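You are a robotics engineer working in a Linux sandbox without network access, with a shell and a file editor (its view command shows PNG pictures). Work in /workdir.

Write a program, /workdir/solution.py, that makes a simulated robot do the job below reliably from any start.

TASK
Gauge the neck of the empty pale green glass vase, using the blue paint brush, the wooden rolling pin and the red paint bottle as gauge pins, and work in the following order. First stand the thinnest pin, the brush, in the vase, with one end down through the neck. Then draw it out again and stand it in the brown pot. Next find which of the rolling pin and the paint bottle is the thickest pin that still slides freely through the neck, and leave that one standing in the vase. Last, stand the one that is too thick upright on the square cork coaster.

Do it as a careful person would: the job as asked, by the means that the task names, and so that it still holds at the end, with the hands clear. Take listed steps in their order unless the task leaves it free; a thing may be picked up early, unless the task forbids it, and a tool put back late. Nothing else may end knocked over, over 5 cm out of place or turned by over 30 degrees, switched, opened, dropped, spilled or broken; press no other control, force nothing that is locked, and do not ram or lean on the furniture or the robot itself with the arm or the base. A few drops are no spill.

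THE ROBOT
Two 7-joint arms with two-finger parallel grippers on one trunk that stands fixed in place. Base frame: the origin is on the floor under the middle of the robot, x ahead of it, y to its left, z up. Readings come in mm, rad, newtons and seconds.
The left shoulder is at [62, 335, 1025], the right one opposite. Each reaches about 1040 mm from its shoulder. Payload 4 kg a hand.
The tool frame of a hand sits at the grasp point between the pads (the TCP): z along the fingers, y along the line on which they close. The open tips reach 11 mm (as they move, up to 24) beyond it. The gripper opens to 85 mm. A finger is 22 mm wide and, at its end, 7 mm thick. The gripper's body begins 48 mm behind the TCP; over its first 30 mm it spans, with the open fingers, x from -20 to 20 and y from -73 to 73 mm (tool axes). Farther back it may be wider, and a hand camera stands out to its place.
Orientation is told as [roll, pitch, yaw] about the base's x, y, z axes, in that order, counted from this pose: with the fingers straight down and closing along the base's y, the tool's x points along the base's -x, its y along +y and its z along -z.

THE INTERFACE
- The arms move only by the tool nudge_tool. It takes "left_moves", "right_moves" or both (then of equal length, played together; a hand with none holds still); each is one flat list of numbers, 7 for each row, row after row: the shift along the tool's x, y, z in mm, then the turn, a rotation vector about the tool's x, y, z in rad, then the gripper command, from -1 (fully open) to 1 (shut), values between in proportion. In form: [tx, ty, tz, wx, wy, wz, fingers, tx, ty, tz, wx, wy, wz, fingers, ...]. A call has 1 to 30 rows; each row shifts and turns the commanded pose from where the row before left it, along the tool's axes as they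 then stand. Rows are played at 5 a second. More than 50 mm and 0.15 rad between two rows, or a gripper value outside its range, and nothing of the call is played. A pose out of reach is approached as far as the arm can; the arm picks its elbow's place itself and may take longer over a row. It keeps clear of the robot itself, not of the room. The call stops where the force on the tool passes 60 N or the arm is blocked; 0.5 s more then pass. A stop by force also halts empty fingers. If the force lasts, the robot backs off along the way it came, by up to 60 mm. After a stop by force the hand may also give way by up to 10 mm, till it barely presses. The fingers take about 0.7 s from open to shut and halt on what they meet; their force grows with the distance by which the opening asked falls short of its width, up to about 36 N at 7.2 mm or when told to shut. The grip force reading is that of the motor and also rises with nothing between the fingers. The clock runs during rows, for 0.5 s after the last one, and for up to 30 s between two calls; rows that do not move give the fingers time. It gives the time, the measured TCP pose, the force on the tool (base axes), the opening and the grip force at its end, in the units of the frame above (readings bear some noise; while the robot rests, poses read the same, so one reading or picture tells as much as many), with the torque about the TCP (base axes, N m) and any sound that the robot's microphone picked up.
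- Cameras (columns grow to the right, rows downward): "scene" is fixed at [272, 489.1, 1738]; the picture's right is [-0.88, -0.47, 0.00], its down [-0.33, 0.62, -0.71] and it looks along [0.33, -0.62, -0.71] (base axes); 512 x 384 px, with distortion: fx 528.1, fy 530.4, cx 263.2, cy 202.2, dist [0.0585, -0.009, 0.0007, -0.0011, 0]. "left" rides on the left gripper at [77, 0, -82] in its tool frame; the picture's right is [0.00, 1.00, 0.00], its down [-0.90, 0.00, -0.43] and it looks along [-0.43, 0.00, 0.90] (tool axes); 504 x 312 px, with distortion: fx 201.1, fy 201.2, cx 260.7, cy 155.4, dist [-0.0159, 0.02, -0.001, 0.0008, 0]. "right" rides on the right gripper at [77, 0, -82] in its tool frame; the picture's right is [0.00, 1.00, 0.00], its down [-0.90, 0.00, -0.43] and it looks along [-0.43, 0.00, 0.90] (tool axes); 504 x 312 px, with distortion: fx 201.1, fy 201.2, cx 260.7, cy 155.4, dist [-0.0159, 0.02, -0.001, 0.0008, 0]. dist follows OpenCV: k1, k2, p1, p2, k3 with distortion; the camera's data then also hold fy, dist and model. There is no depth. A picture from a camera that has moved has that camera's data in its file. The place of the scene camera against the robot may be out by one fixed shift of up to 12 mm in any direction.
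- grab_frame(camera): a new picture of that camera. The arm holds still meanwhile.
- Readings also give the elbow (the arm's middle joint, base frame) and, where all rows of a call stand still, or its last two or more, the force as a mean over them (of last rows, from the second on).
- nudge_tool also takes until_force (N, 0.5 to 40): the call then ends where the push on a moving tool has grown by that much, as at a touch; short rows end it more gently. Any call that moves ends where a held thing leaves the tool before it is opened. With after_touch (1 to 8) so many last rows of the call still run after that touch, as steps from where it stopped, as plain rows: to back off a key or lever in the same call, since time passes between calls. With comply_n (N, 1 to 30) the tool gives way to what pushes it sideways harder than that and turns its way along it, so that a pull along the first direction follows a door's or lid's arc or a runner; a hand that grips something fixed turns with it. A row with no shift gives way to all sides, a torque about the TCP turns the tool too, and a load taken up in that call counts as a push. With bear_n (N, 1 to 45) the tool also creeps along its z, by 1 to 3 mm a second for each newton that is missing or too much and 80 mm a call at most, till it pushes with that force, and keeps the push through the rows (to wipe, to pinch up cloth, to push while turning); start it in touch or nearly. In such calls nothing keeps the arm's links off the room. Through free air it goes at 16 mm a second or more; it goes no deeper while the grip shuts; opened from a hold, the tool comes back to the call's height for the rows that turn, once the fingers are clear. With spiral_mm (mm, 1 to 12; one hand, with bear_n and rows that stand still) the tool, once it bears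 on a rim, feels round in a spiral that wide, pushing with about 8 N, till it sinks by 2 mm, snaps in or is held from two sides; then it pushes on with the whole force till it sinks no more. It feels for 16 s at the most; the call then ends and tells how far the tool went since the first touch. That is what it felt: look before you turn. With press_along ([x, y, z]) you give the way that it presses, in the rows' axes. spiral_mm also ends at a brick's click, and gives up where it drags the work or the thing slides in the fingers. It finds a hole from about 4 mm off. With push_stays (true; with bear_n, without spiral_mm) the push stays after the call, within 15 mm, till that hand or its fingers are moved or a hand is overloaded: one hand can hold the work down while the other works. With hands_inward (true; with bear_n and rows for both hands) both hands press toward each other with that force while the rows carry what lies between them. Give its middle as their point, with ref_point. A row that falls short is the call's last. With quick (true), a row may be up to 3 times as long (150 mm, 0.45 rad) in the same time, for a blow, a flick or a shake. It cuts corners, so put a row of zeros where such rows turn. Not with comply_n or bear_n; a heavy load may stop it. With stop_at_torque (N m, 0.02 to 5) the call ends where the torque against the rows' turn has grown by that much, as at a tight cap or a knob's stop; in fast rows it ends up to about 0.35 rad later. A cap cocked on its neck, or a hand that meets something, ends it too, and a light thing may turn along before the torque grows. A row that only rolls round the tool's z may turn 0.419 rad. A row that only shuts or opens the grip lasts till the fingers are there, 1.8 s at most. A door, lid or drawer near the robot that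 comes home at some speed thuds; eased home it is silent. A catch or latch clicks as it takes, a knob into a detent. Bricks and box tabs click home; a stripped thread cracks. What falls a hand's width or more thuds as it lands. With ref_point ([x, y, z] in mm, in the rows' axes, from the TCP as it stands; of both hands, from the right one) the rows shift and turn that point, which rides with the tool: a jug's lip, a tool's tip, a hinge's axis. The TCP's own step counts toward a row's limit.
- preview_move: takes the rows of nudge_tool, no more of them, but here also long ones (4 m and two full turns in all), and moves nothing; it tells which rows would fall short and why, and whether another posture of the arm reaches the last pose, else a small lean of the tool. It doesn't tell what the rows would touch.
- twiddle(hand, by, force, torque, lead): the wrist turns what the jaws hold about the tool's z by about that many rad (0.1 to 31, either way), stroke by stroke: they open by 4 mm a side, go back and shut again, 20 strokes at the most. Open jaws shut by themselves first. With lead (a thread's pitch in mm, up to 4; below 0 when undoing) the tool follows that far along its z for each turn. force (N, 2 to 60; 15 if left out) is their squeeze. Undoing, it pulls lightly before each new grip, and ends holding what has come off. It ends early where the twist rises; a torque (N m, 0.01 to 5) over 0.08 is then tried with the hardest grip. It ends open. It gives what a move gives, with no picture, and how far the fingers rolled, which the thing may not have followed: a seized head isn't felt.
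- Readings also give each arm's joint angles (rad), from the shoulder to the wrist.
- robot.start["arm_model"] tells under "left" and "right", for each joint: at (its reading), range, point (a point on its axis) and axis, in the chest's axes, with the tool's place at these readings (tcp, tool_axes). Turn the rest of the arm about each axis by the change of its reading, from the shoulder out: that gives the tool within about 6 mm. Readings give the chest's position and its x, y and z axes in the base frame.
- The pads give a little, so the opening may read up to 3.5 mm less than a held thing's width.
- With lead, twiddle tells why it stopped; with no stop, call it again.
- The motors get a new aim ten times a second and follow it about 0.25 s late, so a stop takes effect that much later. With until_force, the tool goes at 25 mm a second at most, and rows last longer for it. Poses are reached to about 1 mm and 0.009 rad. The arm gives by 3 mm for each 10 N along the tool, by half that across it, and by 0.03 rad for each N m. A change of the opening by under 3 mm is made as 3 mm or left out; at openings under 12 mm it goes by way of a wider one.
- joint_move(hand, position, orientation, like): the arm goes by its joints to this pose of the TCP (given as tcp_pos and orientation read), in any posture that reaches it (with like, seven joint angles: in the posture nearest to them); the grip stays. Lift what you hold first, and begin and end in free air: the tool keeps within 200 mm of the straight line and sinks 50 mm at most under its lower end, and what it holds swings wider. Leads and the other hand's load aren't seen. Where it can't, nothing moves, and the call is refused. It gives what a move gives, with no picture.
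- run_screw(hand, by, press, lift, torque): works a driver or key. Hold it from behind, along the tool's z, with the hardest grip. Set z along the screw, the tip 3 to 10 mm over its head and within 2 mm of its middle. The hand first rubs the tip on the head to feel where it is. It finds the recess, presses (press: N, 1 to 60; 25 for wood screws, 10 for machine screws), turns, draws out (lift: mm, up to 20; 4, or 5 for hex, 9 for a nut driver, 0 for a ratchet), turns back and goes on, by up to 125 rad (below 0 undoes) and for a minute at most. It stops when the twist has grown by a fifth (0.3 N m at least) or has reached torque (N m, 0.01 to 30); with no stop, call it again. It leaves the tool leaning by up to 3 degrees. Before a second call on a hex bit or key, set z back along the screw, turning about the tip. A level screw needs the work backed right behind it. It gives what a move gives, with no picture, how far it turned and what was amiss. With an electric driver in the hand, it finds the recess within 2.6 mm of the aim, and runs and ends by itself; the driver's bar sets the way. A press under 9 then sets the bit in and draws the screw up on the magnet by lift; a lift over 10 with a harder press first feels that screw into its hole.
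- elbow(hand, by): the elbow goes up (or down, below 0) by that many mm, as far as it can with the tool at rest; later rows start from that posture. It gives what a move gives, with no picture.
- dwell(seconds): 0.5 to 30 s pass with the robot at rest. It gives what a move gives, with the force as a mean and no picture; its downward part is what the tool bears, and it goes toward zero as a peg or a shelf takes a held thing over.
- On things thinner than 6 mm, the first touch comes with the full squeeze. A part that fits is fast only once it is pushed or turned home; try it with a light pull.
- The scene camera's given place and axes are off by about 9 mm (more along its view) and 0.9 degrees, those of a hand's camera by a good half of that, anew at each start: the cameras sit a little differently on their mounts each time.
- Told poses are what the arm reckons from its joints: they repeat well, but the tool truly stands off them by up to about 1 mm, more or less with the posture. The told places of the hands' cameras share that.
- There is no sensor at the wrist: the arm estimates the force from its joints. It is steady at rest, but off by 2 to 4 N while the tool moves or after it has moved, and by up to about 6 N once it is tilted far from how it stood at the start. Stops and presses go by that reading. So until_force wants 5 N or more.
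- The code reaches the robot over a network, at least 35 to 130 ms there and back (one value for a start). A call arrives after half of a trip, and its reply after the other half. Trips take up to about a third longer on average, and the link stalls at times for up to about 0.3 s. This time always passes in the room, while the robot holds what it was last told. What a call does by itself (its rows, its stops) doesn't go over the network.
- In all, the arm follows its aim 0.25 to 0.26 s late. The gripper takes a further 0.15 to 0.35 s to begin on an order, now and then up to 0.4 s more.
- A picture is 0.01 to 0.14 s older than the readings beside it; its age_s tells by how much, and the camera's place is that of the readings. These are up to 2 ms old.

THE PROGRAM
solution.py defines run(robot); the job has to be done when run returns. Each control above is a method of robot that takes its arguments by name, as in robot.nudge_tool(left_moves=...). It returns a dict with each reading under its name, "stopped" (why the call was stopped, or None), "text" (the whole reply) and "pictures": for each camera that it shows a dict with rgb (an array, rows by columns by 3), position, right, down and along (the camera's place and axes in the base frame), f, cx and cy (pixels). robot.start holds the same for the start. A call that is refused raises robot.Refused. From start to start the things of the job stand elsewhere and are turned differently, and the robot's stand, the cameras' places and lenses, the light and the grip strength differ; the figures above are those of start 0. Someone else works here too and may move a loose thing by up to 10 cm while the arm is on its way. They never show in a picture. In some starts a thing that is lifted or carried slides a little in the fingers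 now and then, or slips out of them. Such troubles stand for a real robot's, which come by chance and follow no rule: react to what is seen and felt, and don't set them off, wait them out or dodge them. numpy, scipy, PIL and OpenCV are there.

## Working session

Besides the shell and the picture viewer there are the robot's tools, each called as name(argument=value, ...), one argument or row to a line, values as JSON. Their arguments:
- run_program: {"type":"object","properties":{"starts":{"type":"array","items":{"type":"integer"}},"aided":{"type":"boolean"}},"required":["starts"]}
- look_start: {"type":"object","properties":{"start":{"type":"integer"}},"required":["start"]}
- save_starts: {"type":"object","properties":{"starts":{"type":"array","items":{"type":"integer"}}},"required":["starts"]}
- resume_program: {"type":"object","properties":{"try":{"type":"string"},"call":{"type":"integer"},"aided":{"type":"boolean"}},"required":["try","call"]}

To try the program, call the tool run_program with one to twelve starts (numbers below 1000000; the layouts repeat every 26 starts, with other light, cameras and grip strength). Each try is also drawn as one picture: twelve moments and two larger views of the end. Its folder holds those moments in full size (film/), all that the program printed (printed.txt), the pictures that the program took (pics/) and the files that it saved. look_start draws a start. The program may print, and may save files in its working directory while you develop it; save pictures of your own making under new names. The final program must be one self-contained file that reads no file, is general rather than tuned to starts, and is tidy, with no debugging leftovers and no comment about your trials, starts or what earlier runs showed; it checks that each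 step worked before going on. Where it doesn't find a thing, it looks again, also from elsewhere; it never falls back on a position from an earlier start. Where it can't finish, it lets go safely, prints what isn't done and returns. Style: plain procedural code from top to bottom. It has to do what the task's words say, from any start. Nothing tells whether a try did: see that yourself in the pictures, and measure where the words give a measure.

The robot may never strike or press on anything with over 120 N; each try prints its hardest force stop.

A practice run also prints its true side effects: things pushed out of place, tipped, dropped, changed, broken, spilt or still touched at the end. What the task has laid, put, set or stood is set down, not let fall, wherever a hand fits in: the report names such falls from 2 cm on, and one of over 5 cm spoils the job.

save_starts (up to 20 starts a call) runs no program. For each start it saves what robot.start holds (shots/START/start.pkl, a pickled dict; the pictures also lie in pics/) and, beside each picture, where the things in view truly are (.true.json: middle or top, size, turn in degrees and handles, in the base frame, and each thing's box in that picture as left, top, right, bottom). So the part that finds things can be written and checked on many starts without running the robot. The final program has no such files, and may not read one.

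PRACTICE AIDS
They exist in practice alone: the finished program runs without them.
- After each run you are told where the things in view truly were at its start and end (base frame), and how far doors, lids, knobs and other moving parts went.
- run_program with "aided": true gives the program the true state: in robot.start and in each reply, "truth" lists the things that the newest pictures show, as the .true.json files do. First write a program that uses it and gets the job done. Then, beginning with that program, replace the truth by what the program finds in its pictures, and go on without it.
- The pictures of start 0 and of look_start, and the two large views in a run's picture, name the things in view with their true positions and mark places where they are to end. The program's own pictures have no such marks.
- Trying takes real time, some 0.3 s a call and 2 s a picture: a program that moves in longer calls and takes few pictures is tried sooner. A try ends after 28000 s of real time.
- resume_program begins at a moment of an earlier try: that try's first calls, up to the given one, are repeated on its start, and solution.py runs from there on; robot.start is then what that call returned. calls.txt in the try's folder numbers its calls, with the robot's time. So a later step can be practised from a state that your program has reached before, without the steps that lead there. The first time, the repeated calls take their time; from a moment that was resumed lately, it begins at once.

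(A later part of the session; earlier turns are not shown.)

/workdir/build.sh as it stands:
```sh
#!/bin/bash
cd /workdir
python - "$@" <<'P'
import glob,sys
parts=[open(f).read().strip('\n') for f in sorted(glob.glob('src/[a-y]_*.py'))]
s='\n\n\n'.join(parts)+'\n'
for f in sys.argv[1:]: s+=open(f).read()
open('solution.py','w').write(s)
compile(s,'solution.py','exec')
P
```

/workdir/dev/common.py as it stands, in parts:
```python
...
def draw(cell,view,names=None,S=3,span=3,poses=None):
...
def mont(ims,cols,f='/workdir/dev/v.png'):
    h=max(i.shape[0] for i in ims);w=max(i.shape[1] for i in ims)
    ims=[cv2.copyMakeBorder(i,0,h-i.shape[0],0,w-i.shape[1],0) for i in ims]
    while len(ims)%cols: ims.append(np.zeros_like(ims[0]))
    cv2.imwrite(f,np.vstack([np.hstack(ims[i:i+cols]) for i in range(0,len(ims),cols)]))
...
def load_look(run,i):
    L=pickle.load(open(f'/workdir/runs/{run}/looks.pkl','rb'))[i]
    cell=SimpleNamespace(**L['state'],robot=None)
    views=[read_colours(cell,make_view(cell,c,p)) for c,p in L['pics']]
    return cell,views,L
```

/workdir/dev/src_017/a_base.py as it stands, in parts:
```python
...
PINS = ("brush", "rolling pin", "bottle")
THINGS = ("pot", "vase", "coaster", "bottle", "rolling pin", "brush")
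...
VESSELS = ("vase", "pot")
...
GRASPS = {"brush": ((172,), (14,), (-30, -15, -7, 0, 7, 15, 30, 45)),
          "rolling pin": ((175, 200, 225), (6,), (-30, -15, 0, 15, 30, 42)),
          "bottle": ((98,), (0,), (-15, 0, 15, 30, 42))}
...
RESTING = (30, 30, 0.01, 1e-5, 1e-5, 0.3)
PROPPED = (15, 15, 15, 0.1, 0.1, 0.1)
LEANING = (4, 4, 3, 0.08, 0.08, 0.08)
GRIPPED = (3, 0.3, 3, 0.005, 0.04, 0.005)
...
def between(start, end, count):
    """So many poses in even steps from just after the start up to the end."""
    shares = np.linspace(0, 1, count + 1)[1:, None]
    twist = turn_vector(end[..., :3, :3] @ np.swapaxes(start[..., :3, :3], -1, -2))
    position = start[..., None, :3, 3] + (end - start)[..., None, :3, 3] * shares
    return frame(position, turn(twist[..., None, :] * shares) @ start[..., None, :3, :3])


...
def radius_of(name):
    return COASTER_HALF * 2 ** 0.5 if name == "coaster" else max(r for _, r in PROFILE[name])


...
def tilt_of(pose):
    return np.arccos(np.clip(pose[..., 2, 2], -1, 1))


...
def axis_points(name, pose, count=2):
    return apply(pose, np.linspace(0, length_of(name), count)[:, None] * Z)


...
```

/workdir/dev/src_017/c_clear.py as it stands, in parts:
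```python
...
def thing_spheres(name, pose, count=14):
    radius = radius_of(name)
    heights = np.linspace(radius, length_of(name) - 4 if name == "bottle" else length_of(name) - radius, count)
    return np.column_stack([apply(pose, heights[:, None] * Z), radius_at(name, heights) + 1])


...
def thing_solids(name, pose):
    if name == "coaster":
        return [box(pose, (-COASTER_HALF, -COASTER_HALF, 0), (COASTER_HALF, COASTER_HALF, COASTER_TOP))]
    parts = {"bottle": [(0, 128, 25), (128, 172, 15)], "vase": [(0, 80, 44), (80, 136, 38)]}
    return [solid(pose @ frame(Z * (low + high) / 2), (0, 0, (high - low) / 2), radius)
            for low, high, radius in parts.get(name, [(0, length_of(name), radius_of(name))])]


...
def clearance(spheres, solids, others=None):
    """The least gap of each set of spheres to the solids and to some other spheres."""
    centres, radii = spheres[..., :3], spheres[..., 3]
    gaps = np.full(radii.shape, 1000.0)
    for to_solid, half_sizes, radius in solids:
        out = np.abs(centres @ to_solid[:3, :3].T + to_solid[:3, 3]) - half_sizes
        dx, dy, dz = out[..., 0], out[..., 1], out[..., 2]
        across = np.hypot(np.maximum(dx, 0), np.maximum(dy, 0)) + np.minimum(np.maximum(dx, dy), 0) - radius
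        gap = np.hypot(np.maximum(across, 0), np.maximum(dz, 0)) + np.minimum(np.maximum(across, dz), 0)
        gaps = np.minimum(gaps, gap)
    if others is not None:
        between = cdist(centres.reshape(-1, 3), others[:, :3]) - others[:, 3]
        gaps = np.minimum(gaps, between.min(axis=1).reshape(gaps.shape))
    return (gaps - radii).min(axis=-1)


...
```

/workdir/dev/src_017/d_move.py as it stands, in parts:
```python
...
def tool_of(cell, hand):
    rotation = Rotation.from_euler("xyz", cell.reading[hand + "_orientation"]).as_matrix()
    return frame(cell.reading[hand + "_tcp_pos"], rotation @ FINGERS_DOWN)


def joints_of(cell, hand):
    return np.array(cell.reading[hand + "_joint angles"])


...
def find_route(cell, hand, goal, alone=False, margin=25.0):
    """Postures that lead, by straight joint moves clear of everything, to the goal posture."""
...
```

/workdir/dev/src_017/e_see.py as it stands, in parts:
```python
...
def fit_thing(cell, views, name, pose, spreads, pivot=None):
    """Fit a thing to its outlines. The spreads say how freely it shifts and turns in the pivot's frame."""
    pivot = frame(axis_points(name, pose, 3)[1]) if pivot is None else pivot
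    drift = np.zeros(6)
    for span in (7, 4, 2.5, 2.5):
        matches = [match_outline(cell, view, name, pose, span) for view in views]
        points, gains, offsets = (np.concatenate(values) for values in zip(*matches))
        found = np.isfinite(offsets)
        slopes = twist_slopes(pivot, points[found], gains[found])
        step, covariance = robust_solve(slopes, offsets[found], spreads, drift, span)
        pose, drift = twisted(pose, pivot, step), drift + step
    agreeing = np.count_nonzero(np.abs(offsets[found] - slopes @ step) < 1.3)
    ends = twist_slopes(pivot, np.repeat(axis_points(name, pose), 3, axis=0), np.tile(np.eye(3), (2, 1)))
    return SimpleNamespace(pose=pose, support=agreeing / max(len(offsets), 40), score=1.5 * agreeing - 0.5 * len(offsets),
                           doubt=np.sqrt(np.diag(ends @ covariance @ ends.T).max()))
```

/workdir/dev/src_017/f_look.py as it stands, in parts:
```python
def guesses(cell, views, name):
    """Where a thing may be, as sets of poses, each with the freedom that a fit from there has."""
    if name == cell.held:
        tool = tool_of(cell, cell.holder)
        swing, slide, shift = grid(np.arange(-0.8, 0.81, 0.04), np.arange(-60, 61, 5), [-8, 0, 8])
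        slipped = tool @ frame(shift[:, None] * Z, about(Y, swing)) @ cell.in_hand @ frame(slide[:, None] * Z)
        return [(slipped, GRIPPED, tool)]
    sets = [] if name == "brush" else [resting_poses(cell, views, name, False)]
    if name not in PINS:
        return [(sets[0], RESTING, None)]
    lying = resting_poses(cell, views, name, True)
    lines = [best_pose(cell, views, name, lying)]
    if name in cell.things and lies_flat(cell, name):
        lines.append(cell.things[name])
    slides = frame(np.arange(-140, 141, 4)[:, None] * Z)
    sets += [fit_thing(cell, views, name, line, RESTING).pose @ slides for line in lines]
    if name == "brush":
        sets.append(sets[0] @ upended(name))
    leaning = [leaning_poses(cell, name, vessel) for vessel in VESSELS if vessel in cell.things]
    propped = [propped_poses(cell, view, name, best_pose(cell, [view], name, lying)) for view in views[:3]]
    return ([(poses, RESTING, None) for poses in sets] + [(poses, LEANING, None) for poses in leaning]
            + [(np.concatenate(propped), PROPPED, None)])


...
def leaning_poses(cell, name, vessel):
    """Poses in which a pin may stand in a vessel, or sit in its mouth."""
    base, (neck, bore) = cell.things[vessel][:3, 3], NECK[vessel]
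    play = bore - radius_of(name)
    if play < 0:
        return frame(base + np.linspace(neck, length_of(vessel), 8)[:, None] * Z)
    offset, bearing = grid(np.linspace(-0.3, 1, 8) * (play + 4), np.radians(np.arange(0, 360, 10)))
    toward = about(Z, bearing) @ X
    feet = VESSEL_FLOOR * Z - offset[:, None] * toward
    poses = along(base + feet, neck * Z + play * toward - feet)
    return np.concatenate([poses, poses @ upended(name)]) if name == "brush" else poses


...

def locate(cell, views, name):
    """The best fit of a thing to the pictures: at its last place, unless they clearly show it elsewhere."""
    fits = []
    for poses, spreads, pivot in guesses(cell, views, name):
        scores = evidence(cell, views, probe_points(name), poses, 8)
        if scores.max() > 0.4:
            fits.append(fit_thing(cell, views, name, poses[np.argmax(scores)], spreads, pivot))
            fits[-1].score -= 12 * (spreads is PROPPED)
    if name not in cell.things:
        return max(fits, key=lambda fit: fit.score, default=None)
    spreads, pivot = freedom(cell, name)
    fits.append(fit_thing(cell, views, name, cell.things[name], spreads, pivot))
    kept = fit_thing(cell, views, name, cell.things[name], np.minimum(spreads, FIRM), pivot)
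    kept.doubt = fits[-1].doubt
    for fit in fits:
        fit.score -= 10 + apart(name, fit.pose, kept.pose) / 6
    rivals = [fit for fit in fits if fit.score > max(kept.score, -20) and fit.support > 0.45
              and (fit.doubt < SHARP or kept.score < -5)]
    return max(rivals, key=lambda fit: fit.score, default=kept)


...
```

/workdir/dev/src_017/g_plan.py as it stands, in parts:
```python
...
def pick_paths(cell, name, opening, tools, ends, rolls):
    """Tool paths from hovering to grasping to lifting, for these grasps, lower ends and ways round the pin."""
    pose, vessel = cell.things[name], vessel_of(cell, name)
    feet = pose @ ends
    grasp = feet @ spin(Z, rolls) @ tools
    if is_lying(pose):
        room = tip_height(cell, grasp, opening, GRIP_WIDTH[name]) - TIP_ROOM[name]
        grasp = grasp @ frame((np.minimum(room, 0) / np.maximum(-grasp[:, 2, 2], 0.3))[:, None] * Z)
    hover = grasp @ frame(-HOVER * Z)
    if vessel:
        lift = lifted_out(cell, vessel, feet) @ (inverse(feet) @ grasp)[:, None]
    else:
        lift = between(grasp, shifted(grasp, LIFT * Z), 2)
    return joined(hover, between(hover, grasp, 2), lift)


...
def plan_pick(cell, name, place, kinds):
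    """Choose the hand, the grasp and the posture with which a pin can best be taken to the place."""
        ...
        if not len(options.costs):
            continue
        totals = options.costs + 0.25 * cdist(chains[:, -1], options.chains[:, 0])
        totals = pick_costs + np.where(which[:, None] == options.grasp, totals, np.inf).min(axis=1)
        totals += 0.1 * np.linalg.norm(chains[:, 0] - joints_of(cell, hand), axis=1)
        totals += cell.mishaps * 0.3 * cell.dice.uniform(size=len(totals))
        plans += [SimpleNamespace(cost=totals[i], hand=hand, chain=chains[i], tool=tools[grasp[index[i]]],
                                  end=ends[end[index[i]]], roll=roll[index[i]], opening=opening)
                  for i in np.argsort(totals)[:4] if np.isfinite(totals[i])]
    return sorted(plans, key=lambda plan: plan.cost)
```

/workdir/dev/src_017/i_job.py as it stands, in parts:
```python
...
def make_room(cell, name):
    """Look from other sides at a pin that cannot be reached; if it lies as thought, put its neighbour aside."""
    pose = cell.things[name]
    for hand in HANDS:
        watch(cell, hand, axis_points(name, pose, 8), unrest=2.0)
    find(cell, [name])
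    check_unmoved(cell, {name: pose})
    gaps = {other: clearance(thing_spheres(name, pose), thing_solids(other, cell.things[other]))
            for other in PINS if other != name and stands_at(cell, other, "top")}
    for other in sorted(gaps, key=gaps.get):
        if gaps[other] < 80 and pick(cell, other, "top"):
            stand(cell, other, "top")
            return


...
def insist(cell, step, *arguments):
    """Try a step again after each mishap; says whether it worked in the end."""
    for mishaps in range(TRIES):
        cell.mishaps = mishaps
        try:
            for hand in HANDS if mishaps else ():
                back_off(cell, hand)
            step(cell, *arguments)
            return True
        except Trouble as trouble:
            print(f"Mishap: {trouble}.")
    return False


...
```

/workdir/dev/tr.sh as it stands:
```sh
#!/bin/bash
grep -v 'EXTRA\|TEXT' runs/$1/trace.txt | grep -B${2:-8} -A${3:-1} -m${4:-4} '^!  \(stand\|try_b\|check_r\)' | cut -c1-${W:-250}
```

```bash
cd /workdir; python - <<'E'
import pickle
L=pickle.load(open('runs/017_start28/looks.pkl','rb'));last=None
for i,l in enumerate(L):
    c=l['truth'].get('vase',{}).get('centre')
    if c and c!=last: print(i,c,l['state']['held']);last=c
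E
W=200 dev/tr.sh 017_start28 8 1 3 | sed 's/ q .*\]//'
```

```text
0 [638.0, 166.0, 998.0] None
27 [639.0, 166.0, 998.0] bottle
33 [634.0, 169.0, 998.0] None
45 [634.0, 170.0, 998.0] rolling pin
< pick True
> carry ['vase'] # 166
> watch ['left'] # 166
  #167 t272 joint l n0 ufNone [ 555.9  178.2 1294.7] F [ 0.7  1.6 -0.4] w 85.2 0.1 
  #168 t274 joint l n0 ufNone [ 359.5  348.  1331.1] F [ 1.9 -0.4 -1.2] w 85.2 0.0 
< watch True
  #169 t276 joint r n0 ufNone [ 754.2  -99.9 1142.2] F [-2.5  3.3  1.4] w 0.0 19.5 stopped (right hand): the held thing left the tool; the commanded pose is now 
!  carry the bottle slipped out of the fingers
!  try_bottle the bottle slipped out of the fingers
> back_off ['left'] # 169
--
  #249 t397 joint l n0 ufNone [ 129.7  145.7 1416.6] F [ 1.6  0.6 -4.8] w 85.2 0.1 
  #250 t399 joint l n0 ufNone [ 249.   249.3 1510.5] F [ 2.6 -1.  -3. ] w 85.2 0.1 
  #251 t402 joint l n0 ufNone [ 519.1   71.7 1295.2] F [ 1.1  0.1 -2. ] w 85.2 0.0 
  #252 t404 joint l n0 ufNone [ 778.7  100.1 1023.8] F [ 0.1  1.7 -1.2] w 85.2 0.1 
  #253 t406 nudge l n1 ufNone [ 778.6  100.  1023.8] F [ 0.1  1.6 -1.4] w 62.4 0.1 
  #254 t407 nudge l n2 ufNone [ 778.6  100.  1023.8] F [ 0.1  1.6 -1.4] w 62.4 0.1 
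LOOK 33 #257 3.2s pot [1,0,-1] s0.60 d1.8 | vas [0,1,-1] s0.94 d0.4 | coa [0,0,-1] s0.98 d0.3 | bot [0,0,-1] s0.59 d0.4 t0/0 | rol [0,1,-1] s1.00 d0.3 t90/50 | bru [0,0,0] s0.93 d7.0 t37/96
!  pick the rolling pin has moved
!  stand the rolling pin has moved
> back_off ['left'] # 257
--
LOOK 36 #273 3.5s pot [0,0,-1] s0.60 d1.8 | vas [1,1,-1] s0.90 d0.3 | coa [0,0,-1] s0.94 d0.4 | bot [0,0,-1] s0.72 d1.0 t0/0 | rol [0,1,-1] s0.95 d0.4 t90/50 | bru UNSEEN ? s0.00 d9.7 t37/None
  #274 t429 nudge l n10 uf9.0 [757.   93.9 963.8] F [ 0.5  0.1 -0.2] w 62.4 0.0 
LOOK 37 #277 3.4s pot [0,1,-1] s0.60 d1.8 | vas [1,1,-1] s0.90 d0.3 | coa [1,-1,-1] s0.86 d0.3 | bot [0,0,-1] s0.72 d1.0 t0/0 | rol [1,1,-1] s0.92 d0.4 t90/50 | bru UNSEEN [0,0,0] s0.00 d9.7 t37/96
> grip ['left', 'rolling pin'] # 277
  #278 t432 nudge l n1 ufNone [757.1  94.1 963.7] F [ 0.   0.3 -0.3] w 34.0 31.9 
  #279 t433 nudge l n2 ufNone [757.1  94.1 963.7] F [ 0.4 -0.3 -0.6] w 34.0 31.8 
  #280 t434 nudge l n15 uf13.0 [756.9  94.  991.1] F [ 0.6 -0.2 -0.8] w 0.0 23.9 stopped in row 7 (left hand): the held thing left the tool; the commanded pose is now t
!  pick the rolling pin slipped out of the fingers
!  stand the rolling pin slipped out of the fingers
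> back_off ['left'] # 280
```

View /workdir/runs/017_start28/film.png

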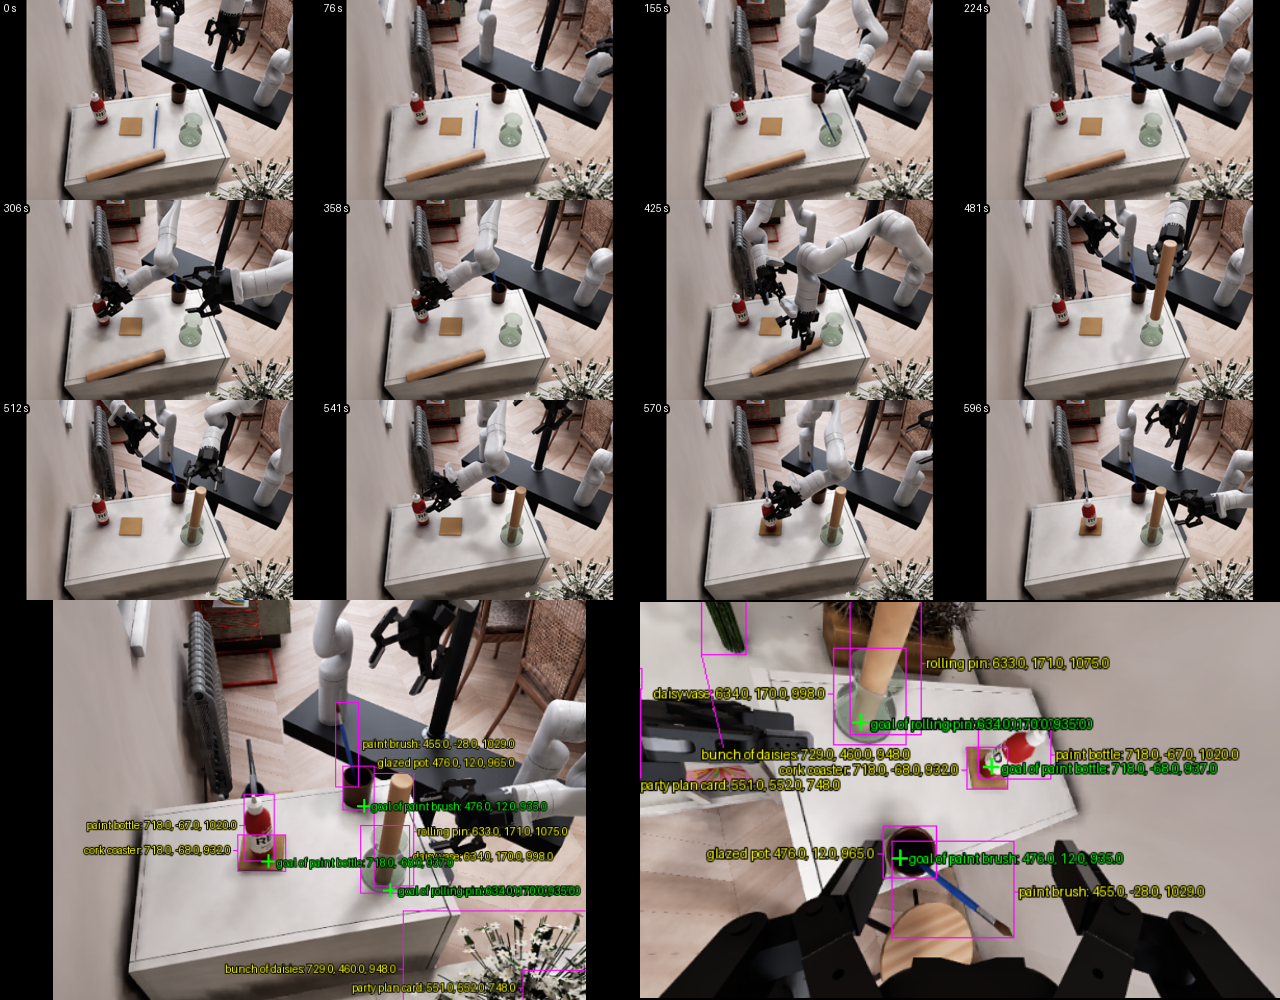

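```bash
cd /workdir; cat > dev/t17.py <<'E'
exec(open('/workdir/dev/common.py').read())
_ft=fit_thing
def fit_thing(cell,views,name,pose,spreads,pivot=None):
    f=_ft(cell,views,name,pose,spreads,pivot)
    if name==want: print('   ',{RESTING:'rest',PROPPED:'prop',LEANING:'lean'}.get(tuple(spreads),'other'),(axis_points(name,f.pose,3)[1]-T['centre']).round(0),'s%.2f d%.1f sc%.0f tilt%.0f'%(f.support,f.doubt,f.score,np.degrees(tilt_of(f.pose))))
    return f
run,i,want=sys.argv[1],int(sys.argv[2]),sys.argv[3]
cell,views,L=load_look(run,i);T=L['truth'][want];print(T['centre'],axis_points(want,cell.things[want],3)[1])
for n in THINGS:
    f=locate(cell,views,n)
    if f.support>0.4: cell.things[n]=f.pose
print((axis_points(want,cell.things[want],3)[1]-T['centre']).round(0))
mont([draw(cell,v,S=1 if len(sys.argv)<5 else 2) for v in views],3)
E
python dev/t17.py 017_start29 39 'rolling pin'; python dev/t17.py 017_start26 39 'rolling pin'; python dev/t17.py 017_start17 18 'rolling pin'; grep -B12 -m1 '< pick False' runs/017_start26/trace.txt | cut -c1-100 | tail -5; grep -c . runs/017_start26/trace.txt
```

```text
[662.0, 258.0, 1075.0] [ 662.31  258.86 1074.32]
    rest [  13.  -36. -130.] s0.37 d5.3 sc6 tilt90
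    rest [  4. -10.  -7.] s0.87 d1.0 sc110 tilt0
    rest [  13.  -34. -130.] s0.38 d5.3 sc10 tilt90
    lean [ 3. -9. -2.] s0.82 d3.3 sc99 tilt3
    prop [ 27. -74. -28.] s0.43 d9.1 sc24 tilt82
    lean [ 2. -4. -1.] s0.79 d3.2 sc92 tilt1
    other [ 1.  0. -0.] s0.82 d1.5 sc97 tilt0
[  4. -10.  -7.]
[508.0, 99.0, 1075.0] [ 508.48   98.49 1076.53]
    rest [   7. -131. -128.] s0.44 d1.2 sc20 tilt90
    rest [ 1. -8. -5.] s0.87 d1.0 sc96 tilt0
    rest [   7. -130. -128.] s0.44 d1.2 sc22 tilt90
    lean [-1.  6. -0.] s0.75 d3.9 sc79 tilt5
    lean [   8. -203.   -3.] s0.28 d7.8 sc-5 tilt8
    prop [  12. -120.  -77.] s0.57 d14.8 sc40 tilt133
    lean [ 0. -2.  1.] s0.77 d6.8 sc78 tilt179
    other [ 0. -1.  2.] s0.78 d1.6 sc81 tilt180
[ 1. -8. -5.]
[742.0, -106.0, 947.0] [ 743.45 -107.26  947.74]
    rest [ 1. -0.  1.] s0.76 d0.7 sc186 tilt90
    rest [ 1. -0.  1.] s0.76 d0.7 sc186 tilt90
    rest [ 24.  23. 124.] s0.24 d1.3 sc-45 tilt0
    rest [ 1. -0.  1.] s0.76 d0.7 sc186 tilt90
    rest [ 1. -0.  1.] s0.76 d0.7 sc186 tilt90
    prop [-7. -8. -8.] s0.84 d2.1 sc214 tilt88
    rest [ 1. -0.  1.] s0.76 d0.7 sc186 tilt90
    other [ 1. -1.  1.] s0.75 d0.6 sc182 tilt90
[-7. -8. -8.]
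LOOK 38 #266 4.6s pot [-1,0,0] s0.89 d0.9 | vas [0,-1,0] s0.93 d0.3 | coa [-1,0,0] s0.97 d0.6 | bot 
> pick ['bottle', 'coaster'] # 266
> plan_pick ['bottle', 'coaster'] # 266
  plan right c1.4 h98 dip-0 up e0 r345
< pick False
362
```

View /workdir/dev/v.png

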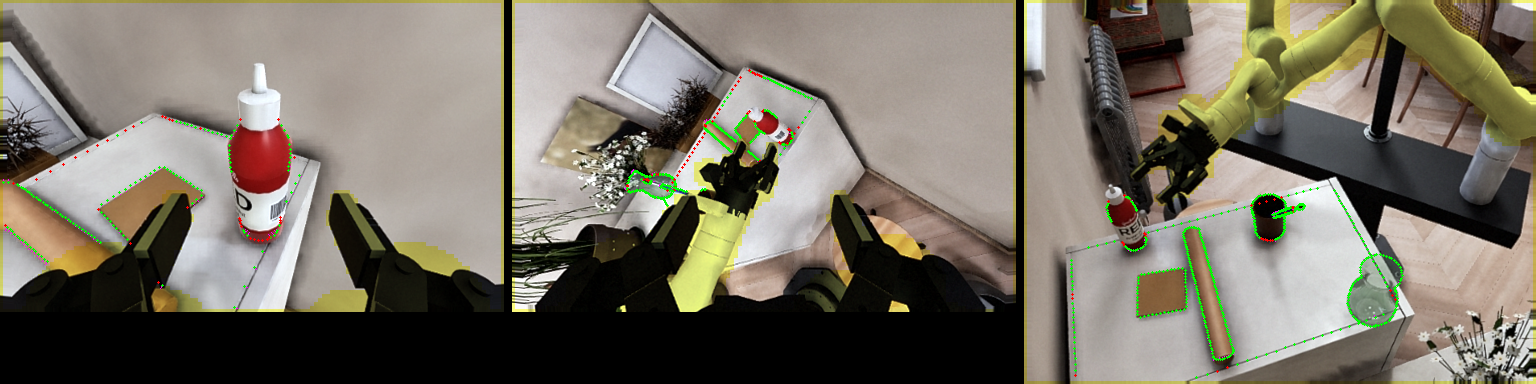

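```bash
cd /workdir; python - <<'E'
def sub(f,a,b,n=1):
    s=open(f).read(); assert s.count(a)>=1,(f,a); assert n!=1 or s.count(a)==1,(f,a,s.count(a)); open(f,'w').write(s.replace(a,b))
A,D,L,G,H,I=['src/'+x for x in('a_base.py','d_move.py','f_look.py','g_plan.py','h_handle.py','i_job.py')]
sub(L,'''            fits.append(fit_thing(cell, views, name, poses[np.argmax(scores)], spreads, pivot))
            fits[-1].score -= 12 * (spreads is PROPPED)
''','''            fit = fit_thing(cell, views, name, poses[np.argmax(scores)], spreads, pivot)
            fit.score -= 12 * (spreads is PROPPED)
            if name not in PINS or spreads in (GRIPPED, LEANING) or rests_on_top(cell, name, fit.pose):
                fits.append(fit)
''')
sub(L,'''def locate(cell''','''def rests_on_top(cell, name, pose):
    """Whether a pin in this pose touches the top, without sinking into it or running through a vessel."""
    lowest = axis_points(name, pose)[:, 2].min() - radius_of(name) * np.sin(tilt_of(pose)) - cell.cabinet[2, 3]
    vessels = [part for vessel in VESSELS if vessel in cell.things for part in thing_solids(vessel, cell.things[vessel])]
    return -5 < lowest < 12 and clearance(thing_spheres(name, pose), vessels) > -25


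def locate(cell''')
sub(I,"if gaps[other] < 80 and","if cell.mishaps and gaps[other] < 80 and")
sub(I,"if it lies as thought, put its neighbour aside","if that doesn't help, put its neighbour aside")
E
cat > dev/t18.py <<'E'
exec(open('/workdir/dev/common.py').read())
cell,views,L=load_look('017_start26',38);cell.things=L['after']
P=plan_pick(cell,'bottle','coaster',GRASPS)
print(joints_of(cell,'right'),tool_of(cell,'right')[:3,3])
for p in P:
    t=time.time();R=[find_route(cell,p.hand,p.chain[0],alone=True) for _ in range(4)]
    print(p.hand,round(p.cost,2),p.chain[0],[None if r is None else len(r) for r in R],round(time.time()-t,1))
E
python dev/t18.py
```

```text
[ 1.17  0.08 -0.02  1.76  1.09  0.81 -1.44] [ 435.2   73.4 1205.9]
right 1.39 [ 0.21  0.75  0.    2.12 -0.13 -1.3   0.03] [None, None, None, None] 10.0
right 1.46 [-0.05  0.77  0.    2.07  0.42 -1.29 -0.12] [4, None, None, None] 9.2
right 1.73 [ 0.37  0.84  0.6   2.09  0.37 -1.45 -0.51] [4, None, None, None] 8.5
right 1.8 [ 0.33  0.49 -0.    1.44  0.74  0.57 -1.01] [4, 4, 4, 4] 3.0
```

```bash
cd /workdir; sed -i 's/for i in np.argsort(totals)\[:4\]/for i in np.argsort(totals)[:8]/' src/g_plan.py; ./build.sh; python -m pyflakes solution.py 2>&1 | head; awk 'length>120{print FILENAME": "FNR": "length}' src/*.py; python - <<'E'
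import ast,re
s=open('solution.py').read();t=ast.parse(s)
names=[]
for n in t.body:
    if isinstance(n,(ast.FunctionDef,ast.ClassDef)): names.append(n.name)
    elif isinstance(n,ast.Assign): names+=[x.id for tg in n.targets for x in ast.walk(tg) if isinstance(x,ast.Name)]
print([n for n in names if len(re.findall(r'\b'+n+r'\b',s))<2])
top=set(names)
for f in t.body:
    if isinstance(f,ast.FunctionDef):
        st={x.id for x in ast.walk(f) if isinstance(x,ast.Name) and isinstance(x.ctx,ast.Store)}|{a.arg for a in f.args.args}
        ld={x.id for x in ast.walk(f) if isinstance(x,ast.Name) and isinstance(x.ctx,ast.Load)}
        if st-ld-{'_'}: print('unused',f.name,st-ld)
        if st&top: print('shadow',f.name,st&top)
E
wc -l solution.py
```

```text
python3.13: No module named pyflakes
src/e_see.py: 240: 122
src/f_look.py: 69: 121
[]
shadow clearance {'between'}
shadow leaning_poses {'play'}
shadow pick_paths {'lift'}
1678 solution.py
```

```bash
cd /workdir; python - <<'E'
def sub(f,a,b,n=1):
    s=open(f).read(); assert s.count(a)>=1,(f,a); assert n!=1 or s.count(a)==1,(f,a,s.count(a)); open(f,'w').write(s.replace(a,b))
A,C,D,E_,L,G,H,I=['src/'+x for x in('a_base.py','c_clear.py','d_move.py','e_see.py','f_look.py','g_plan.py','h_handle.py','i_job.py')]
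sub(C,'''        between = cdist(centres.reshape(-1, 3), others[:, :3]) - others[:, 3]
        gaps = np.minimum(gaps, between.min(axis=1).reshape(gaps.shape))''','''        distances = cdist(centres.reshape(-1, 3), others[:, :3]) - others[:, 3]
        gaps = np.minimum(gaps, distances.min(axis=1).reshape(gaps.shape))''')
sub(L,"play = bore","slack = bore");sub(L,"if play < 0","if slack < 0");sub(L,"(play + 4)","(slack + 4)");sub(L,"+ play * toward","+ slack * toward")
sub(G,"lift = lifted_out","way_up = lifted_out");sub(G,"lift = between","way_up = between");sub(G,"2), lift)","2), way_up)")
sub(E_,'''    return SimpleNamespace(pose=pose, support=agreeing / max(len(offsets), 40), score=1.5 * agreeing - 0.5 * len(offsets),
                           doubt=np.sqrt(np.diag(ends @ covariance @ ends.T).max()))''','''    return SimpleNamespace(pose=pose, doubt=np.sqrt(np.diag(ends @ covariance @ ends.T).max()),
                           support=agreeing / max(len(offsets), 40), score=1.5 * agreeing - 0.5 * len(offsets))''')
sub(L,"    vessels = [part for vessel in VESSELS if vessel in cell.things for part in thing_solids(vessel, cell.things[vessel])]\n","    vessels = [part for other, place in cell.things.items() if other in VESSELS for part in thing_solids(other, place)]\n")
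sub(L,"def guesses(cell","# ---------------------------------------------------------------- keeping track\n\ndef guesses(cell")
sub(I,"except Trouble as trouble:","except (Trouble, cell.robot.Refused) as trouble:")
E
./build.sh dev/tail.py; awk 'length>120{print FILENAME": "FNR": "length}' src/*.py; python dev/t17.py 017_start29 39 'rolling pin' | tail -1; python dev/t17.py 017_start17 18 'rolling pin' | tail -1; python dev/t14.py 015_start17 5 | head -3; rm -rf dev/src_018; cp -r src dev/src_018
```

```text
[ 1.  0. -0.]
[ 1. -1.  1.]
5 brush [2. 0. 3.] s0.65 d2.0 sc41 tilt102
5 rolling pin [-0. -0.  1.] s0.76 d0.7 sc172 tilt90
5 bottle [ 0. -1.  0.] s0.83 d0.6 sc102 tilt0
```

run_program(
  starts=[32,34,35,36,37,38,39,40,41,42,43,46],
  aided=true,
)

```text
start 32: the program ran to its end; ended at 495 s after 319 calls; force stops 0; side effects: none; picture: runs/018_start32/film.png
truly, at the start (base frame, mm): paint brush middle [652.0, 24.0, 934.0], turned 12.0 degrees; daisy vase top [674.0, 284.0, 935.0], turned -150.0 degrees; pinch pot top [529.0, 69.0, 935.0], turned 44.0 degrees; rolling pin middle [778.0, 0.0, 947.0], turned 45.0 degrees; paint bottle middle [790.0, -94.0, 1016.0], turned 15.0 degrees; cork coaster middle [880.0, -187.0, 932.0], turned 141.0 degrees; glazed pot middle [529.0, 69.0, 965.0], turned 44.0 degrees; daisy vase middle [674.0, 284.0, 998.0], turned -150.0 degrees
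truly, at the end (base frame, mm): paint brush middle [504.0, 108.0, 1029.0], turned 123.0 degrees; daisy vase top [674.0, 284.0, 935.0], turned -150.0 degrees; pinch pot top [529.0, 69.0, 935.0], turned 43.0 degrees; rolling pin middle [675.0, 283.0, 1075.0], turned -1.0 degrees; paint bottle middle [880.0, -187.0, 1020.0], turned 15.0 degrees; cork coaster middle [880.0, -187.0, 932.0], turned 141.0 degrees; glazed pot middle [529.0, 69.0, 965.0], turned 43.0 degrees; daisy vase middle [674.0, 284.0, 998.0], turned -150.0 degrees
Done: find the things.
Done: stand the brush in the vase.
Done: draw the brush out and stand it in the pot.
The bottle is too thick: the neck stops it 15 mm down.
Done: try the bottle in the neck.
Done: put the bottle aside.
Done: slide the rolling pin through the neck and leave it in the vase.
Done: stand the bottle on the coaster.
Done: check the result with the hands clear.

start 34: the program ran to its end; ended at 546 s after 400 calls; force stops 0; side effects: none; picture: runs/018_start34/film.png
truly, at the start (base frame, mm): paint brush middle [652.0, 113.0, 934.0], turned 137.0 degrees; daisy vase top [649.0, 265.0, 935.0], turned 56.0 degrees; pinch pot top [554.0, 106.0, 935.0], turned 7.0 degrees; rolling pin middle [812.0, 13.0, 947.0], turned -124.0 degrees; paint bottle middle [801.0, -168.0, 1016.0], turned -109.0 degrees; cork coaster middle [944.0, -109.0, 932.0], turned 102.0 degrees; glazed pot middle [554.0, 106.0, 965.0], turned 7.0 degrees; daisy vase middle [649.0, 265.0, 998.0], turned 56.0 degrees
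truly, at the end (base frame, mm): paint brush middle [576.0, 67.0, 1031.0], turned 121.0 degrees; daisy vase top [649.0, 265.0, 935.0], turned 56.0 degrees; pinch pot top [554.0, 106.0, 935.0], turned 7.0 degrees; rolling pin middle [650.0, 265.0, 1075.0], turned 23.0 degrees; paint bottle middle [943.0, -107.0, 1020.0], turned -86.0 degrees; cork coaster middle [944.0, -109.0, 932.0], turned 102.0 degrees; glazed pot middle [554.0, 106.0, 965.0], turned 7.0 degrees; daisy vase middle [649.0, 265.0, 998.0], turned 56.0 degrees
Done: find the things.
Done: stand the brush in the vase.
Done: draw the brush out and stand it in the pot.
The bottle is too thick: the neck stops it 12 mm down.
Done: try the bottle in the neck.
Mishap: the bottle slipped out of the fingers.
Done: put the bottle aside.
Mishap: the rolling pin has shifted in the fingers.
Mishap: the rolling pin could not be carried to the vase as it was held.
Done: slide the rolling pin through the neck and leave it in the vase.
Done: stand the bottle on the coaster.
Done: check the result with the hands clear.

start 35: the program ran to its end; ended at 475 s after 316 calls; force stops 0; side effects: none; picture: runs/018_start35/film.png
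truly, at the start (base frame, mm): paint brush middle [689.0, 52.0, 934.0], turned 67.0 degrees; daisy vase top [573.0, 128.0, 935.0], turned 126.0 degrees; pinch pot top [392.0, 29.0, 935.0], turned -134.0 degrees; rolling pin middle [707.0, -70.0, 947.0], turned 45.0 degrees; paint bottle middle [648.0, -215.0, 1016.0], turned 125.0 degrees; cork coaster middle [847.0, -62.0, 932.0], turned -31.0 degrees; glazed pot middle [392.0, 29.0, 965.0], turned -134.0 degrees; daisy vase middle [573.0, 128.0, 998.0], turned 126.0 degrees
truly, at the end (base frame, mm): paint brush middle [368.0, 67.0, 1029.0], turned 121.0 degrees; daisy vase top [573.0, 128.0, 935.0], turned 126.0 degrees; pinch pot top [392.0, 29.0, 935.0], turned -134.0 degrees; rolling pin middle [573.0, 129.0, 1075.0], turned -139.0 degrees; paint bottle middle [848.0, -62.0, 1020.0], turned 161.0 degrees; cork coaster middle [847.0, -62.0, 932.0], turned -31.0 degrees; glazed pot middle [392.0, 29.0, 965.0], turned -134.0 degrees; daisy vase middle [573.0, 128.0, 998.0], turned 126.0 degrees
Done: find the things.
Done: stand the brush in the vase.
Done: draw the brush out and stand it in the pot.
The bottle is too thick: the neck stops it 11 mm down.
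Done: try the bottle in the neck.
Done: put the bottle aside.
Done: slide the rolling pin through the neck and leave it in the vase.
Done: stand the bottle on the coaster.
Done: check the result with the hands clear.

start 36: the program ran to its end; ended at 533 s after 350 calls; force stops 0; side effects: none; picture: runs/018_start36/film.png
truly, at the start (base frame, mm): paint brush middle [524.0, -33.0, 934.0], turned -113.0 degrees; daisy vase top [629.0, 142.0, 935.0], turned 119.0 degrees; pinch pot top [395.0, 26.0, 935.0], turned -127.0 degrees; rolling pin middle [666.0, -94.0, 947.0], turned -151.0 degrees; paint bottle middle [714.0, -246.0, 1016.0], turned 107.0 degrees; cork coaster middle [919.0, -113.0, 932.0], turned -78.0 degrees; glazed pot middle [395.0, 26.0, 965.0], turned -127.0 degrees; daisy vase middle [629.0, 142.0, 998.0], turned 119.0 degrees
truly, at the end (base frame, mm): paint brush middle [373.0, 65.0, 1029.0], turned 120.0 degrees; daisy vase top [629.0, 142.0, 935.0], turned 119.0 degrees; pinch pot top [395.0, 26.0, 935.0], turned -127.0 degrees; rolling pin middle [628.0, 143.0, 1075.0], turned -61.0 degrees; paint bottle middle [919.0, -111.0, 1020.0], turned 153.0 degrees; cork coaster middle [919.0, -113.0, 932.0], turned -78.0 degrees; daisy vase middle [629.0, 142.0, 998.0], turned 119.0 degrees; glazed pot middle [395.0, 26.0, 965.0], turned -127.0 degrees; bunch of daisies middle [694.0, 424.0, 948.0], turned -45.0 degrees
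Done: find the things.
Done: stand the brush in the vase.
Done: draw the brush out and stand it in the pot.
The bottle is too thick: the neck stops it 15 mm down.
Done: try the bottle in the neck.
Done: put the bottle aside.
Done: slide the rolling pin through the neck and leave it in the vase.
Mishap: the bottle slipped out of the fingers.
Done: stand the bottle on the coaster.
Done: check the result with the hands clear.

start 37: the program ran to its end; ended at 482 s after 313 calls; force stops 0; side effects: none; picture: runs/018_start37/film.png
truly, at the start (base frame, mm): paint brush middle [735.0, -96.0, 934.0], turned -131.0 degrees; daisy vase top [577.0, 164.0, 935.0], turned -80.0 degrees; rolling pin middle [667.0, -68.0, 947.0], turned 47.0 degrees; paint bottle middle [798.0, -197.0, 1016.0], turned -127.0 degrees; cork coaster middle [907.0, -154.0, 932.0], turned 21.0 degrees; daisy vase middle [577.0, 164.0, 998.0], turned -80.0 degrees; glazed pot middle [439.0, -30.0, 965.0], turned -145.0 degrees; bunch of daisies middle [694.0, 424.0, 948.0], turned -45.0 degrees
truly, at the end (base frame, mm): paint brush middle [414.0, 9.0, 1028.0], turned 122.0 degrees; daisy vase top [577.0, 164.0, 935.0], turned -80.0 degrees; pinch pot top [439.0, -30.0, 935.0], turned -145.0 degrees; rolling pin middle [576.0, 165.0, 1075.0], turned -127.0 degrees; paint bottle middle [908.0, -154.0, 1020.0], turned -123.0 degrees; cork coaster middle [907.0, -155.0, 932.0], turned 21.0 degrees; glazed pot middle [439.0, -30.0, 965.0], turned -145.0 degrees; daisy vase middle [577.0, 164.0, 998.0], turned -80.0 degrees
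Done: find the things.
Done: stand the brush in the vase.
Done: draw the brush out and stand it in the pot.
The bottle is too thick: the neck stops it 14 mm down.
Done: try the bottle in the neck.
Done: put the bottle aside.
Done: slide the rolling pin through the neck and leave it in the vase.
Done: stand the bottle on the coaster.
Done: check the result with the hands clear.

start 38: the program ran to its end; ended at 515 s after 353 calls; force stops 0; side effects: none; picture: runs/018_start38/film.png
truly, at the start (base frame, mm): paint brush middle [653.0, -22.0, 934.0], turned 47.0 degrees; daisy vase top [667.0, 213.0, 935.0], turned 7.0 degrees; pinch pot top [527.0, 79.0, 935.0], turned 155.0 degrees; rolling pin middle [742.0, -35.0, 947.0], turned 45.0 degrees; paint bottle middle [767.0, -230.0, 1016.0], turned -180.0 degrees; cork coaster middle [858.0, -105.0, 932.0], turned 39.0 degrees; glazed pot middle [527.0, 79.0, 965.0], turned 155.0 degrees; daisy vase middle [667.0, 213.0, 998.0], turned 7.0 degrees; bunch of daisies middle [729.0, 460.0, 948.0], turned -45.0 degrees
truly, at the end (base frame, mm): paint brush middle [511.0, 122.0, 1027.0], turned 110.0 degrees; daisy vase top [667.0, 213.0, 935.0], turned 7.0 degrees; pinch pot top [527.0, 79.0, 935.0], turned 155.0 degrees; rolling pin middle [665.0, 213.0, 1075.0], turned 30.0 degrees; paint bottle middle [858.0, -104.0, 1020.0], turned -154.0 degrees; cork coaster middle [858.0, -105.0, 932.0], turned 39.0 degrees; glazed pot middle [527.0, 79.0, 965.0], turned 155.0 degrees; daisy vase middle [667.0, 213.0, 998.0], turned 7.0 degrees
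Done: find the things.
Done: stand the brush in the vase.
Mishap: the rolling pin has moved.
Done: draw the brush out and stand it in the pot.
The bottle is too thick: the neck stops it 16 mm down.
Done: try the bottle in the neck.
Done: put the bottle aside.
Mishap: the rolling pin slipped out of the fingers.
Done: slide the rolling pin through the neck and leave it in the vase.
Done: stand the bottle on the coaster.
Done: check the result with the hands clear.

start 39: the program ran to its end; ended at 609 s after 428 calls; force stops 0; side effects: none; picture: runs/018_start39/film.png
truly, at the start (base frame, mm): paint brush middle [679.0, 28.0, 934.0], turned 45.0 degrees; daisy vase top [598.0, 159.0, 935.0], turned -86.0 degrees; pinch pot top [540.0, -1.0, 935.0], turned -141.0 degrees; rolling pin middle [745.0, 4.0, 947.0], turned 55.0 degrees; paint bottle middle [905.0, 31.0, 1016.0], turned 82.0 degrees; cork coaster middle [915.0, -119.0, 932.0], turned -53.0 degrees; daisy vase middle [598.0, 159.0, 998.0], turned -86.0 degrees; glazed pot middle [540.0, -1.0, 965.0], turned -141.0 degrees
truly, at the end (base frame, mm): paint brush middle [587.0, -6.0, 1027.0], turned -6.0 degrees; daisy vase top [598.0, 159.0, 935.0], turned -86.0 degrees; pinch pot top [540.0, -1.0, 935.0], turned -141.0 degrees; rolling pin middle [599.0, 158.0, 1075.0], turned -77.0 degrees; paint bottle middle [915.0, -118.0, 1020.0], turned 66.0 degrees; cork coaster middle [915.0, -119.0, 932.0], turned -53.0 degrees; daisy vase middle [598.0, 159.0, 998.0], turned -86.0 degrees; glazed pot middle [540.0, -1.0, 965.0], turned -141.0 degrees
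Done: find the things.
Mishap: the rolling pin has moved.
Done: stand the brush in the vase.
Done: draw the brush out and stand it in the pot.
Mishap: the bottle was not found.
Mishap: the bottle was not found.
The bottle is too thick: the neck stops it 15 mm down.
Done: try the bottle in the neck.
Done: put the bottle aside.
Done: slide the rolling pin through the neck and leave it in the vase.
Mishap: the rolling pin has moved.
Done: stand the bottle on the coaster.
Done: check the result with the hands clear.

start 40: the program ran to its end; ended at 493 s after 320 calls; force stops 0; side effects: none; picture: runs/018_start40/film.png
truly, at the start (base frame, mm): paint brush middle [588.0, -91.0, 934.0], turned -65.0 degrees; daisy vase top [618.0, 146.0, 935.0], turned 72.0 degrees; pinch pot top [445.0, 123.0, 935.0], turned 109.0 degrees; rolling pin middle [738.0, 37.0, 947.0], turned 49.0 degrees; paint bottle middle [858.0, -36.0, 1016.0], turned 73.0 degrees; cork coaster middle [809.0, -182.0, 932.0], turned 126.0 degrees; glazed pot middle [445.0, 123.0, 965.0], turned 109.0 degrees; daisy vase middle [618.0, 146.0, 998.0], turned 72.0 degrees; bunch of daisies middle [694.0, 495.0, 948.0], turned -45.0 degrees
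truly, at the end (base frame, mm): paint brush middle [424.0, 161.0, 1029.0], turned 119.0 degrees; daisy vase top [618.0, 146.0, 935.0], turned 72.0 degrees; pinch pot top [446.0, 122.0, 935.0], turned 109.0 degrees; rolling pin middle [618.0, 145.0, 1075.0], turned -84.0 degrees; paint bottle middle [809.0, -182.0, 1020.0], turned 54.0 degrees; cork coaster middle [809.0, -182.0, 932.0], turned 126.0 degrees; glazed pot middle [446.0, 122.0, 965.0], turned 109.0 degrees; daisy vase middle [618.0, 146.0, 998.0], turned 72.0 degrees
Done: find the things.
Done: stand the brush in the vase.
Done: draw the brush out and stand it in the pot.
The bottle is too thick: the neck stops it 12 mm down.
Done: try the bottle in the neck.
Done: put the bottle aside.
Done: slide the rolling pin through the neck and leave it in the vase.
Done: stand the bottle on the coaster.
Done: check the result with the hands clear.

start 41: the program ran to its end; ended at 529 s after 330 calls; force stops 0; side effects: none; picture: runs/018_start41/film.png
truly, at the start (base frame, mm): paint brush middle [660.0, 86.0, 934.0], turned 41.0 degrees; daisy vase top [526.0, 124.0, 935.0], turned -54.0 degrees; pinch pot top [511.0, -23.0, 935.0], turned 159.0 degrees; rolling pin middle [655.0, -25.0, 947.0], turned -134.0 degrees; paint bottle middle [891.0, -165.0, 1016.0], turned 92.0 degrees; cork coaster middle [829.0, -12.0, 932.0], turned 116.0 degrees; daisy vase middle [526.0, 124.0, 998.0], turned -54.0 degrees; glazed pot middle [511.0, -23.0, 965.0], turned 159.0 degrees
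truly, at the end (base frame, mm): paint brush middle [556.0, -23.0, 1030.0], turned 0.0 degrees; daisy vase top [526.0, 124.0, 935.0], turned -54.0 degrees; pinch pot top [511.0, -23.0, 935.0], turned 159.0 degrees; rolling pin middle [527.0, 124.0, 1075.0], turned -156.0 degrees; paint bottle middle [829.0, -11.0, 1020.0], turned 114.0 degrees; cork coaster middle [829.0, -12.0, 932.0], turned 116.0 degrees; daisy vase middle [526.0, 124.0, 998.0], turned -54.0 degrees; glazed pot middle [511.0, -23.0, 965.0], turned 159.0 degrees
Done: find the things.
Done: stand the brush in the vase.
Done: draw the brush out and stand it in the pot.
The bottle is too thick: the neck stops it 12 mm down.
Done: try the bottle in the neck.
Done: put the bottle aside.
Done: slide the rolling pin through the neck and leave it in the vase.
Done: stand the bottle on the coaster.
Done: check the result with the hands clear.

start 42: the program ran to its end; ended at 475 s after 310 calls; force stops 0; side effects: none; picture: runs/018_start42/film.png
truly, at the start (base frame, mm): paint brush middle [570.0, -45.0, 934.0], turned 42.0 degrees; daisy vase top [501.0, 111.0, 935.0], turned -33.0 degrees; pinch pot top [489.0, -24.0, 935.0], turned 34.0 degrees; rolling pin middle [707.0, -70.0, 947.0], turned 45.0 degrees; paint bottle middle [729.0, -251.0, 1016.0], turned -93.0 degrees; cork coaster middle [898.0, -126.0, 932.0], turned -143.0 degrees; daisy vase middle [501.0, 111.0, 998.0], turned -33.0 degrees; glazed pot middle [489.0, -24.0, 965.0], turned 34.0 degrees; bunch of daisies middle [694.0, 424.0, 948.0], turned -45.0 degrees
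truly, at the end (base frame, mm): paint brush middle [535.0, -24.0, 1029.0], turned 0.0 degrees; daisy vase top [501.0, 111.0, 935.0], turned -33.0 degrees; rolling pin middle [501.0, 110.0, 1075.0], turned -129.0 degrees; paint bottle middle [898.0, -124.0, 1020.0], turned -88.0 degrees; cork coaster middle [898.0, -126.0, 932.0], turned -143.0 degrees; daisy vase middle [501.0, 111.0, 998.0], turned -33.0 degrees; glazed pot middle [489.0, -24.0, 965.0], turned 34.0 degrees; bunch of daisies middle [694.0, 424.0, 948.0], turned -45.0 degrees
Done: find the things.
Done: stand the brush in the vase.
Done: draw the brush out and stand it in the pot.
The bottle is too thick: the neck stops it 13 mm down.
Done: try the bottle in the neck.
Done: put the bottle aside.
Done: slide the rolling pin through the neck and leave it in the vase.
Done: stand the bottle on the coaster.
Done: check the result with the hands clear.

start 43: the program ran to its end; ended at 464 s after 320 calls; force stops 0; side effects: none; picture: runs/018_start43/film.png
truly, at the start (base frame, mm): paint brush middle [709.0, -70.0, 934.0], turned -135.0 degrees; daisy vase top [641.0, 181.0, 935.0], turned 46.0 degrees; pinch pot top [553.0, -70.0, 935.0], turned 100.0 degrees; rolling pin middle [743.0, -106.0, 947.0], turned 45.0 degrees; paint bottle middle [707.0, -303.0, 1016.0], turned 168.0 degrees; cork coaster middle [777.0, -186.0, 932.0], turned -144.0 degrees; daisy vase middle [641.0, 181.0, 998.0], turned 46.0 degrees; glazed pot middle [553.0, -70.0, 965.0], turned 100.0 degrees; bunch of daisies middle [729.0, 389.0, 948.0], turned -45.0 degrees
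truly, at the end (base frame, mm): paint brush middle [575.0, -30.0, 1029.0], turned 62.0 degrees; daisy vase top [641.0, 180.0, 935.0], turned 46.0 degrees; pinch pot top [553.0, -71.0, 935.0], turned 100.0 degrees; rolling pin middle [640.0, 181.0, 1075.0], turned 144.0 degrees; paint bottle middle [777.0, -185.0, 1020.0], turned -173.0 degrees; cork coaster middle [777.0, -186.0, 932.0], turned -144.0 degrees; glazed pot middle [553.0, -71.0, 965.0], turned 100.0 degrees; daisy vase middle [641.0, 180.0, 998.0], turned 46.0 degrees
Done: find the things.
Done: stand the brush in the vase.
Done: draw the brush out and stand it in the pot.
The bottle is too thick: the neck stops it 20 mm down.
Done: try the bottle in the neck.
Done: put the bottle aside.
Done: slide the rolling pin through the neck and leave it in the vase.
Done: stand the bottle on the coaster.
Done: check the result with the hands clear.

start 46: the program ran to its end; ended at 487 s after 319 calls; force stops 0; side effects: none; picture: runs/018_start46/film.png
truly, at the start (base frame, mm): paint brush middle [562.0, 2.0, 934.0], turned 72.0 degrees; daisy vase top [642.0, 214.0, 935.0], turned -60.0 degrees; pinch pot top [484.0, 179.0, 935.0], turned -32.0 degrees; rolling pin middle [707.0, 0.0, 947.0], turned 45.0 degrees; paint bottle middle [722.0, -94.0, 1016.0], turned -29.0 degrees; cork coaster middle [837.0, -65.0, 932.0], turned 68.0 degrees; glazed pot middle [484.0, 179.0, 965.0], turned -32.0 degrees; daisy vase middle [642.0, 214.0, 998.0], turned -60.0 degrees
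truly, at the end (base frame, mm): paint brush middle [463.0, 219.0, 1030.0], turned 118.0 degrees; daisy vase top [642.0, 214.0, 935.0], turned -60.0 degrees; pinch pot top [484.0, 179.0, 935.0], turned -32.0 degrees; rolling pin middle [642.0, 215.0, 1075.0], turned 54.0 degrees; paint bottle middle [838.0, -65.0, 1020.0], turned -11.0 degrees; cork coaster middle [836.0, -65.0, 932.0], turned 68.0 degrees; glazed pot middle [484.0, 179.0, 965.0], turned -32.0 degrees; daisy vase middle [642.0, 214.0, 998.0], turned -60.0 degrees
Done: find the things.
Done: stand the brush in the vase.
Done: draw the brush out and stand it in the pot.
The bottle is too thick: the neck stops it 14 mm down.
Done: try the bottle in the neck.
Done: put the bottle aside.
Done: slide the rolling pin through the neck and leave it in the vase.
Done: stand the bottle on the coaster.
Done: check the result with the hands clear.
```

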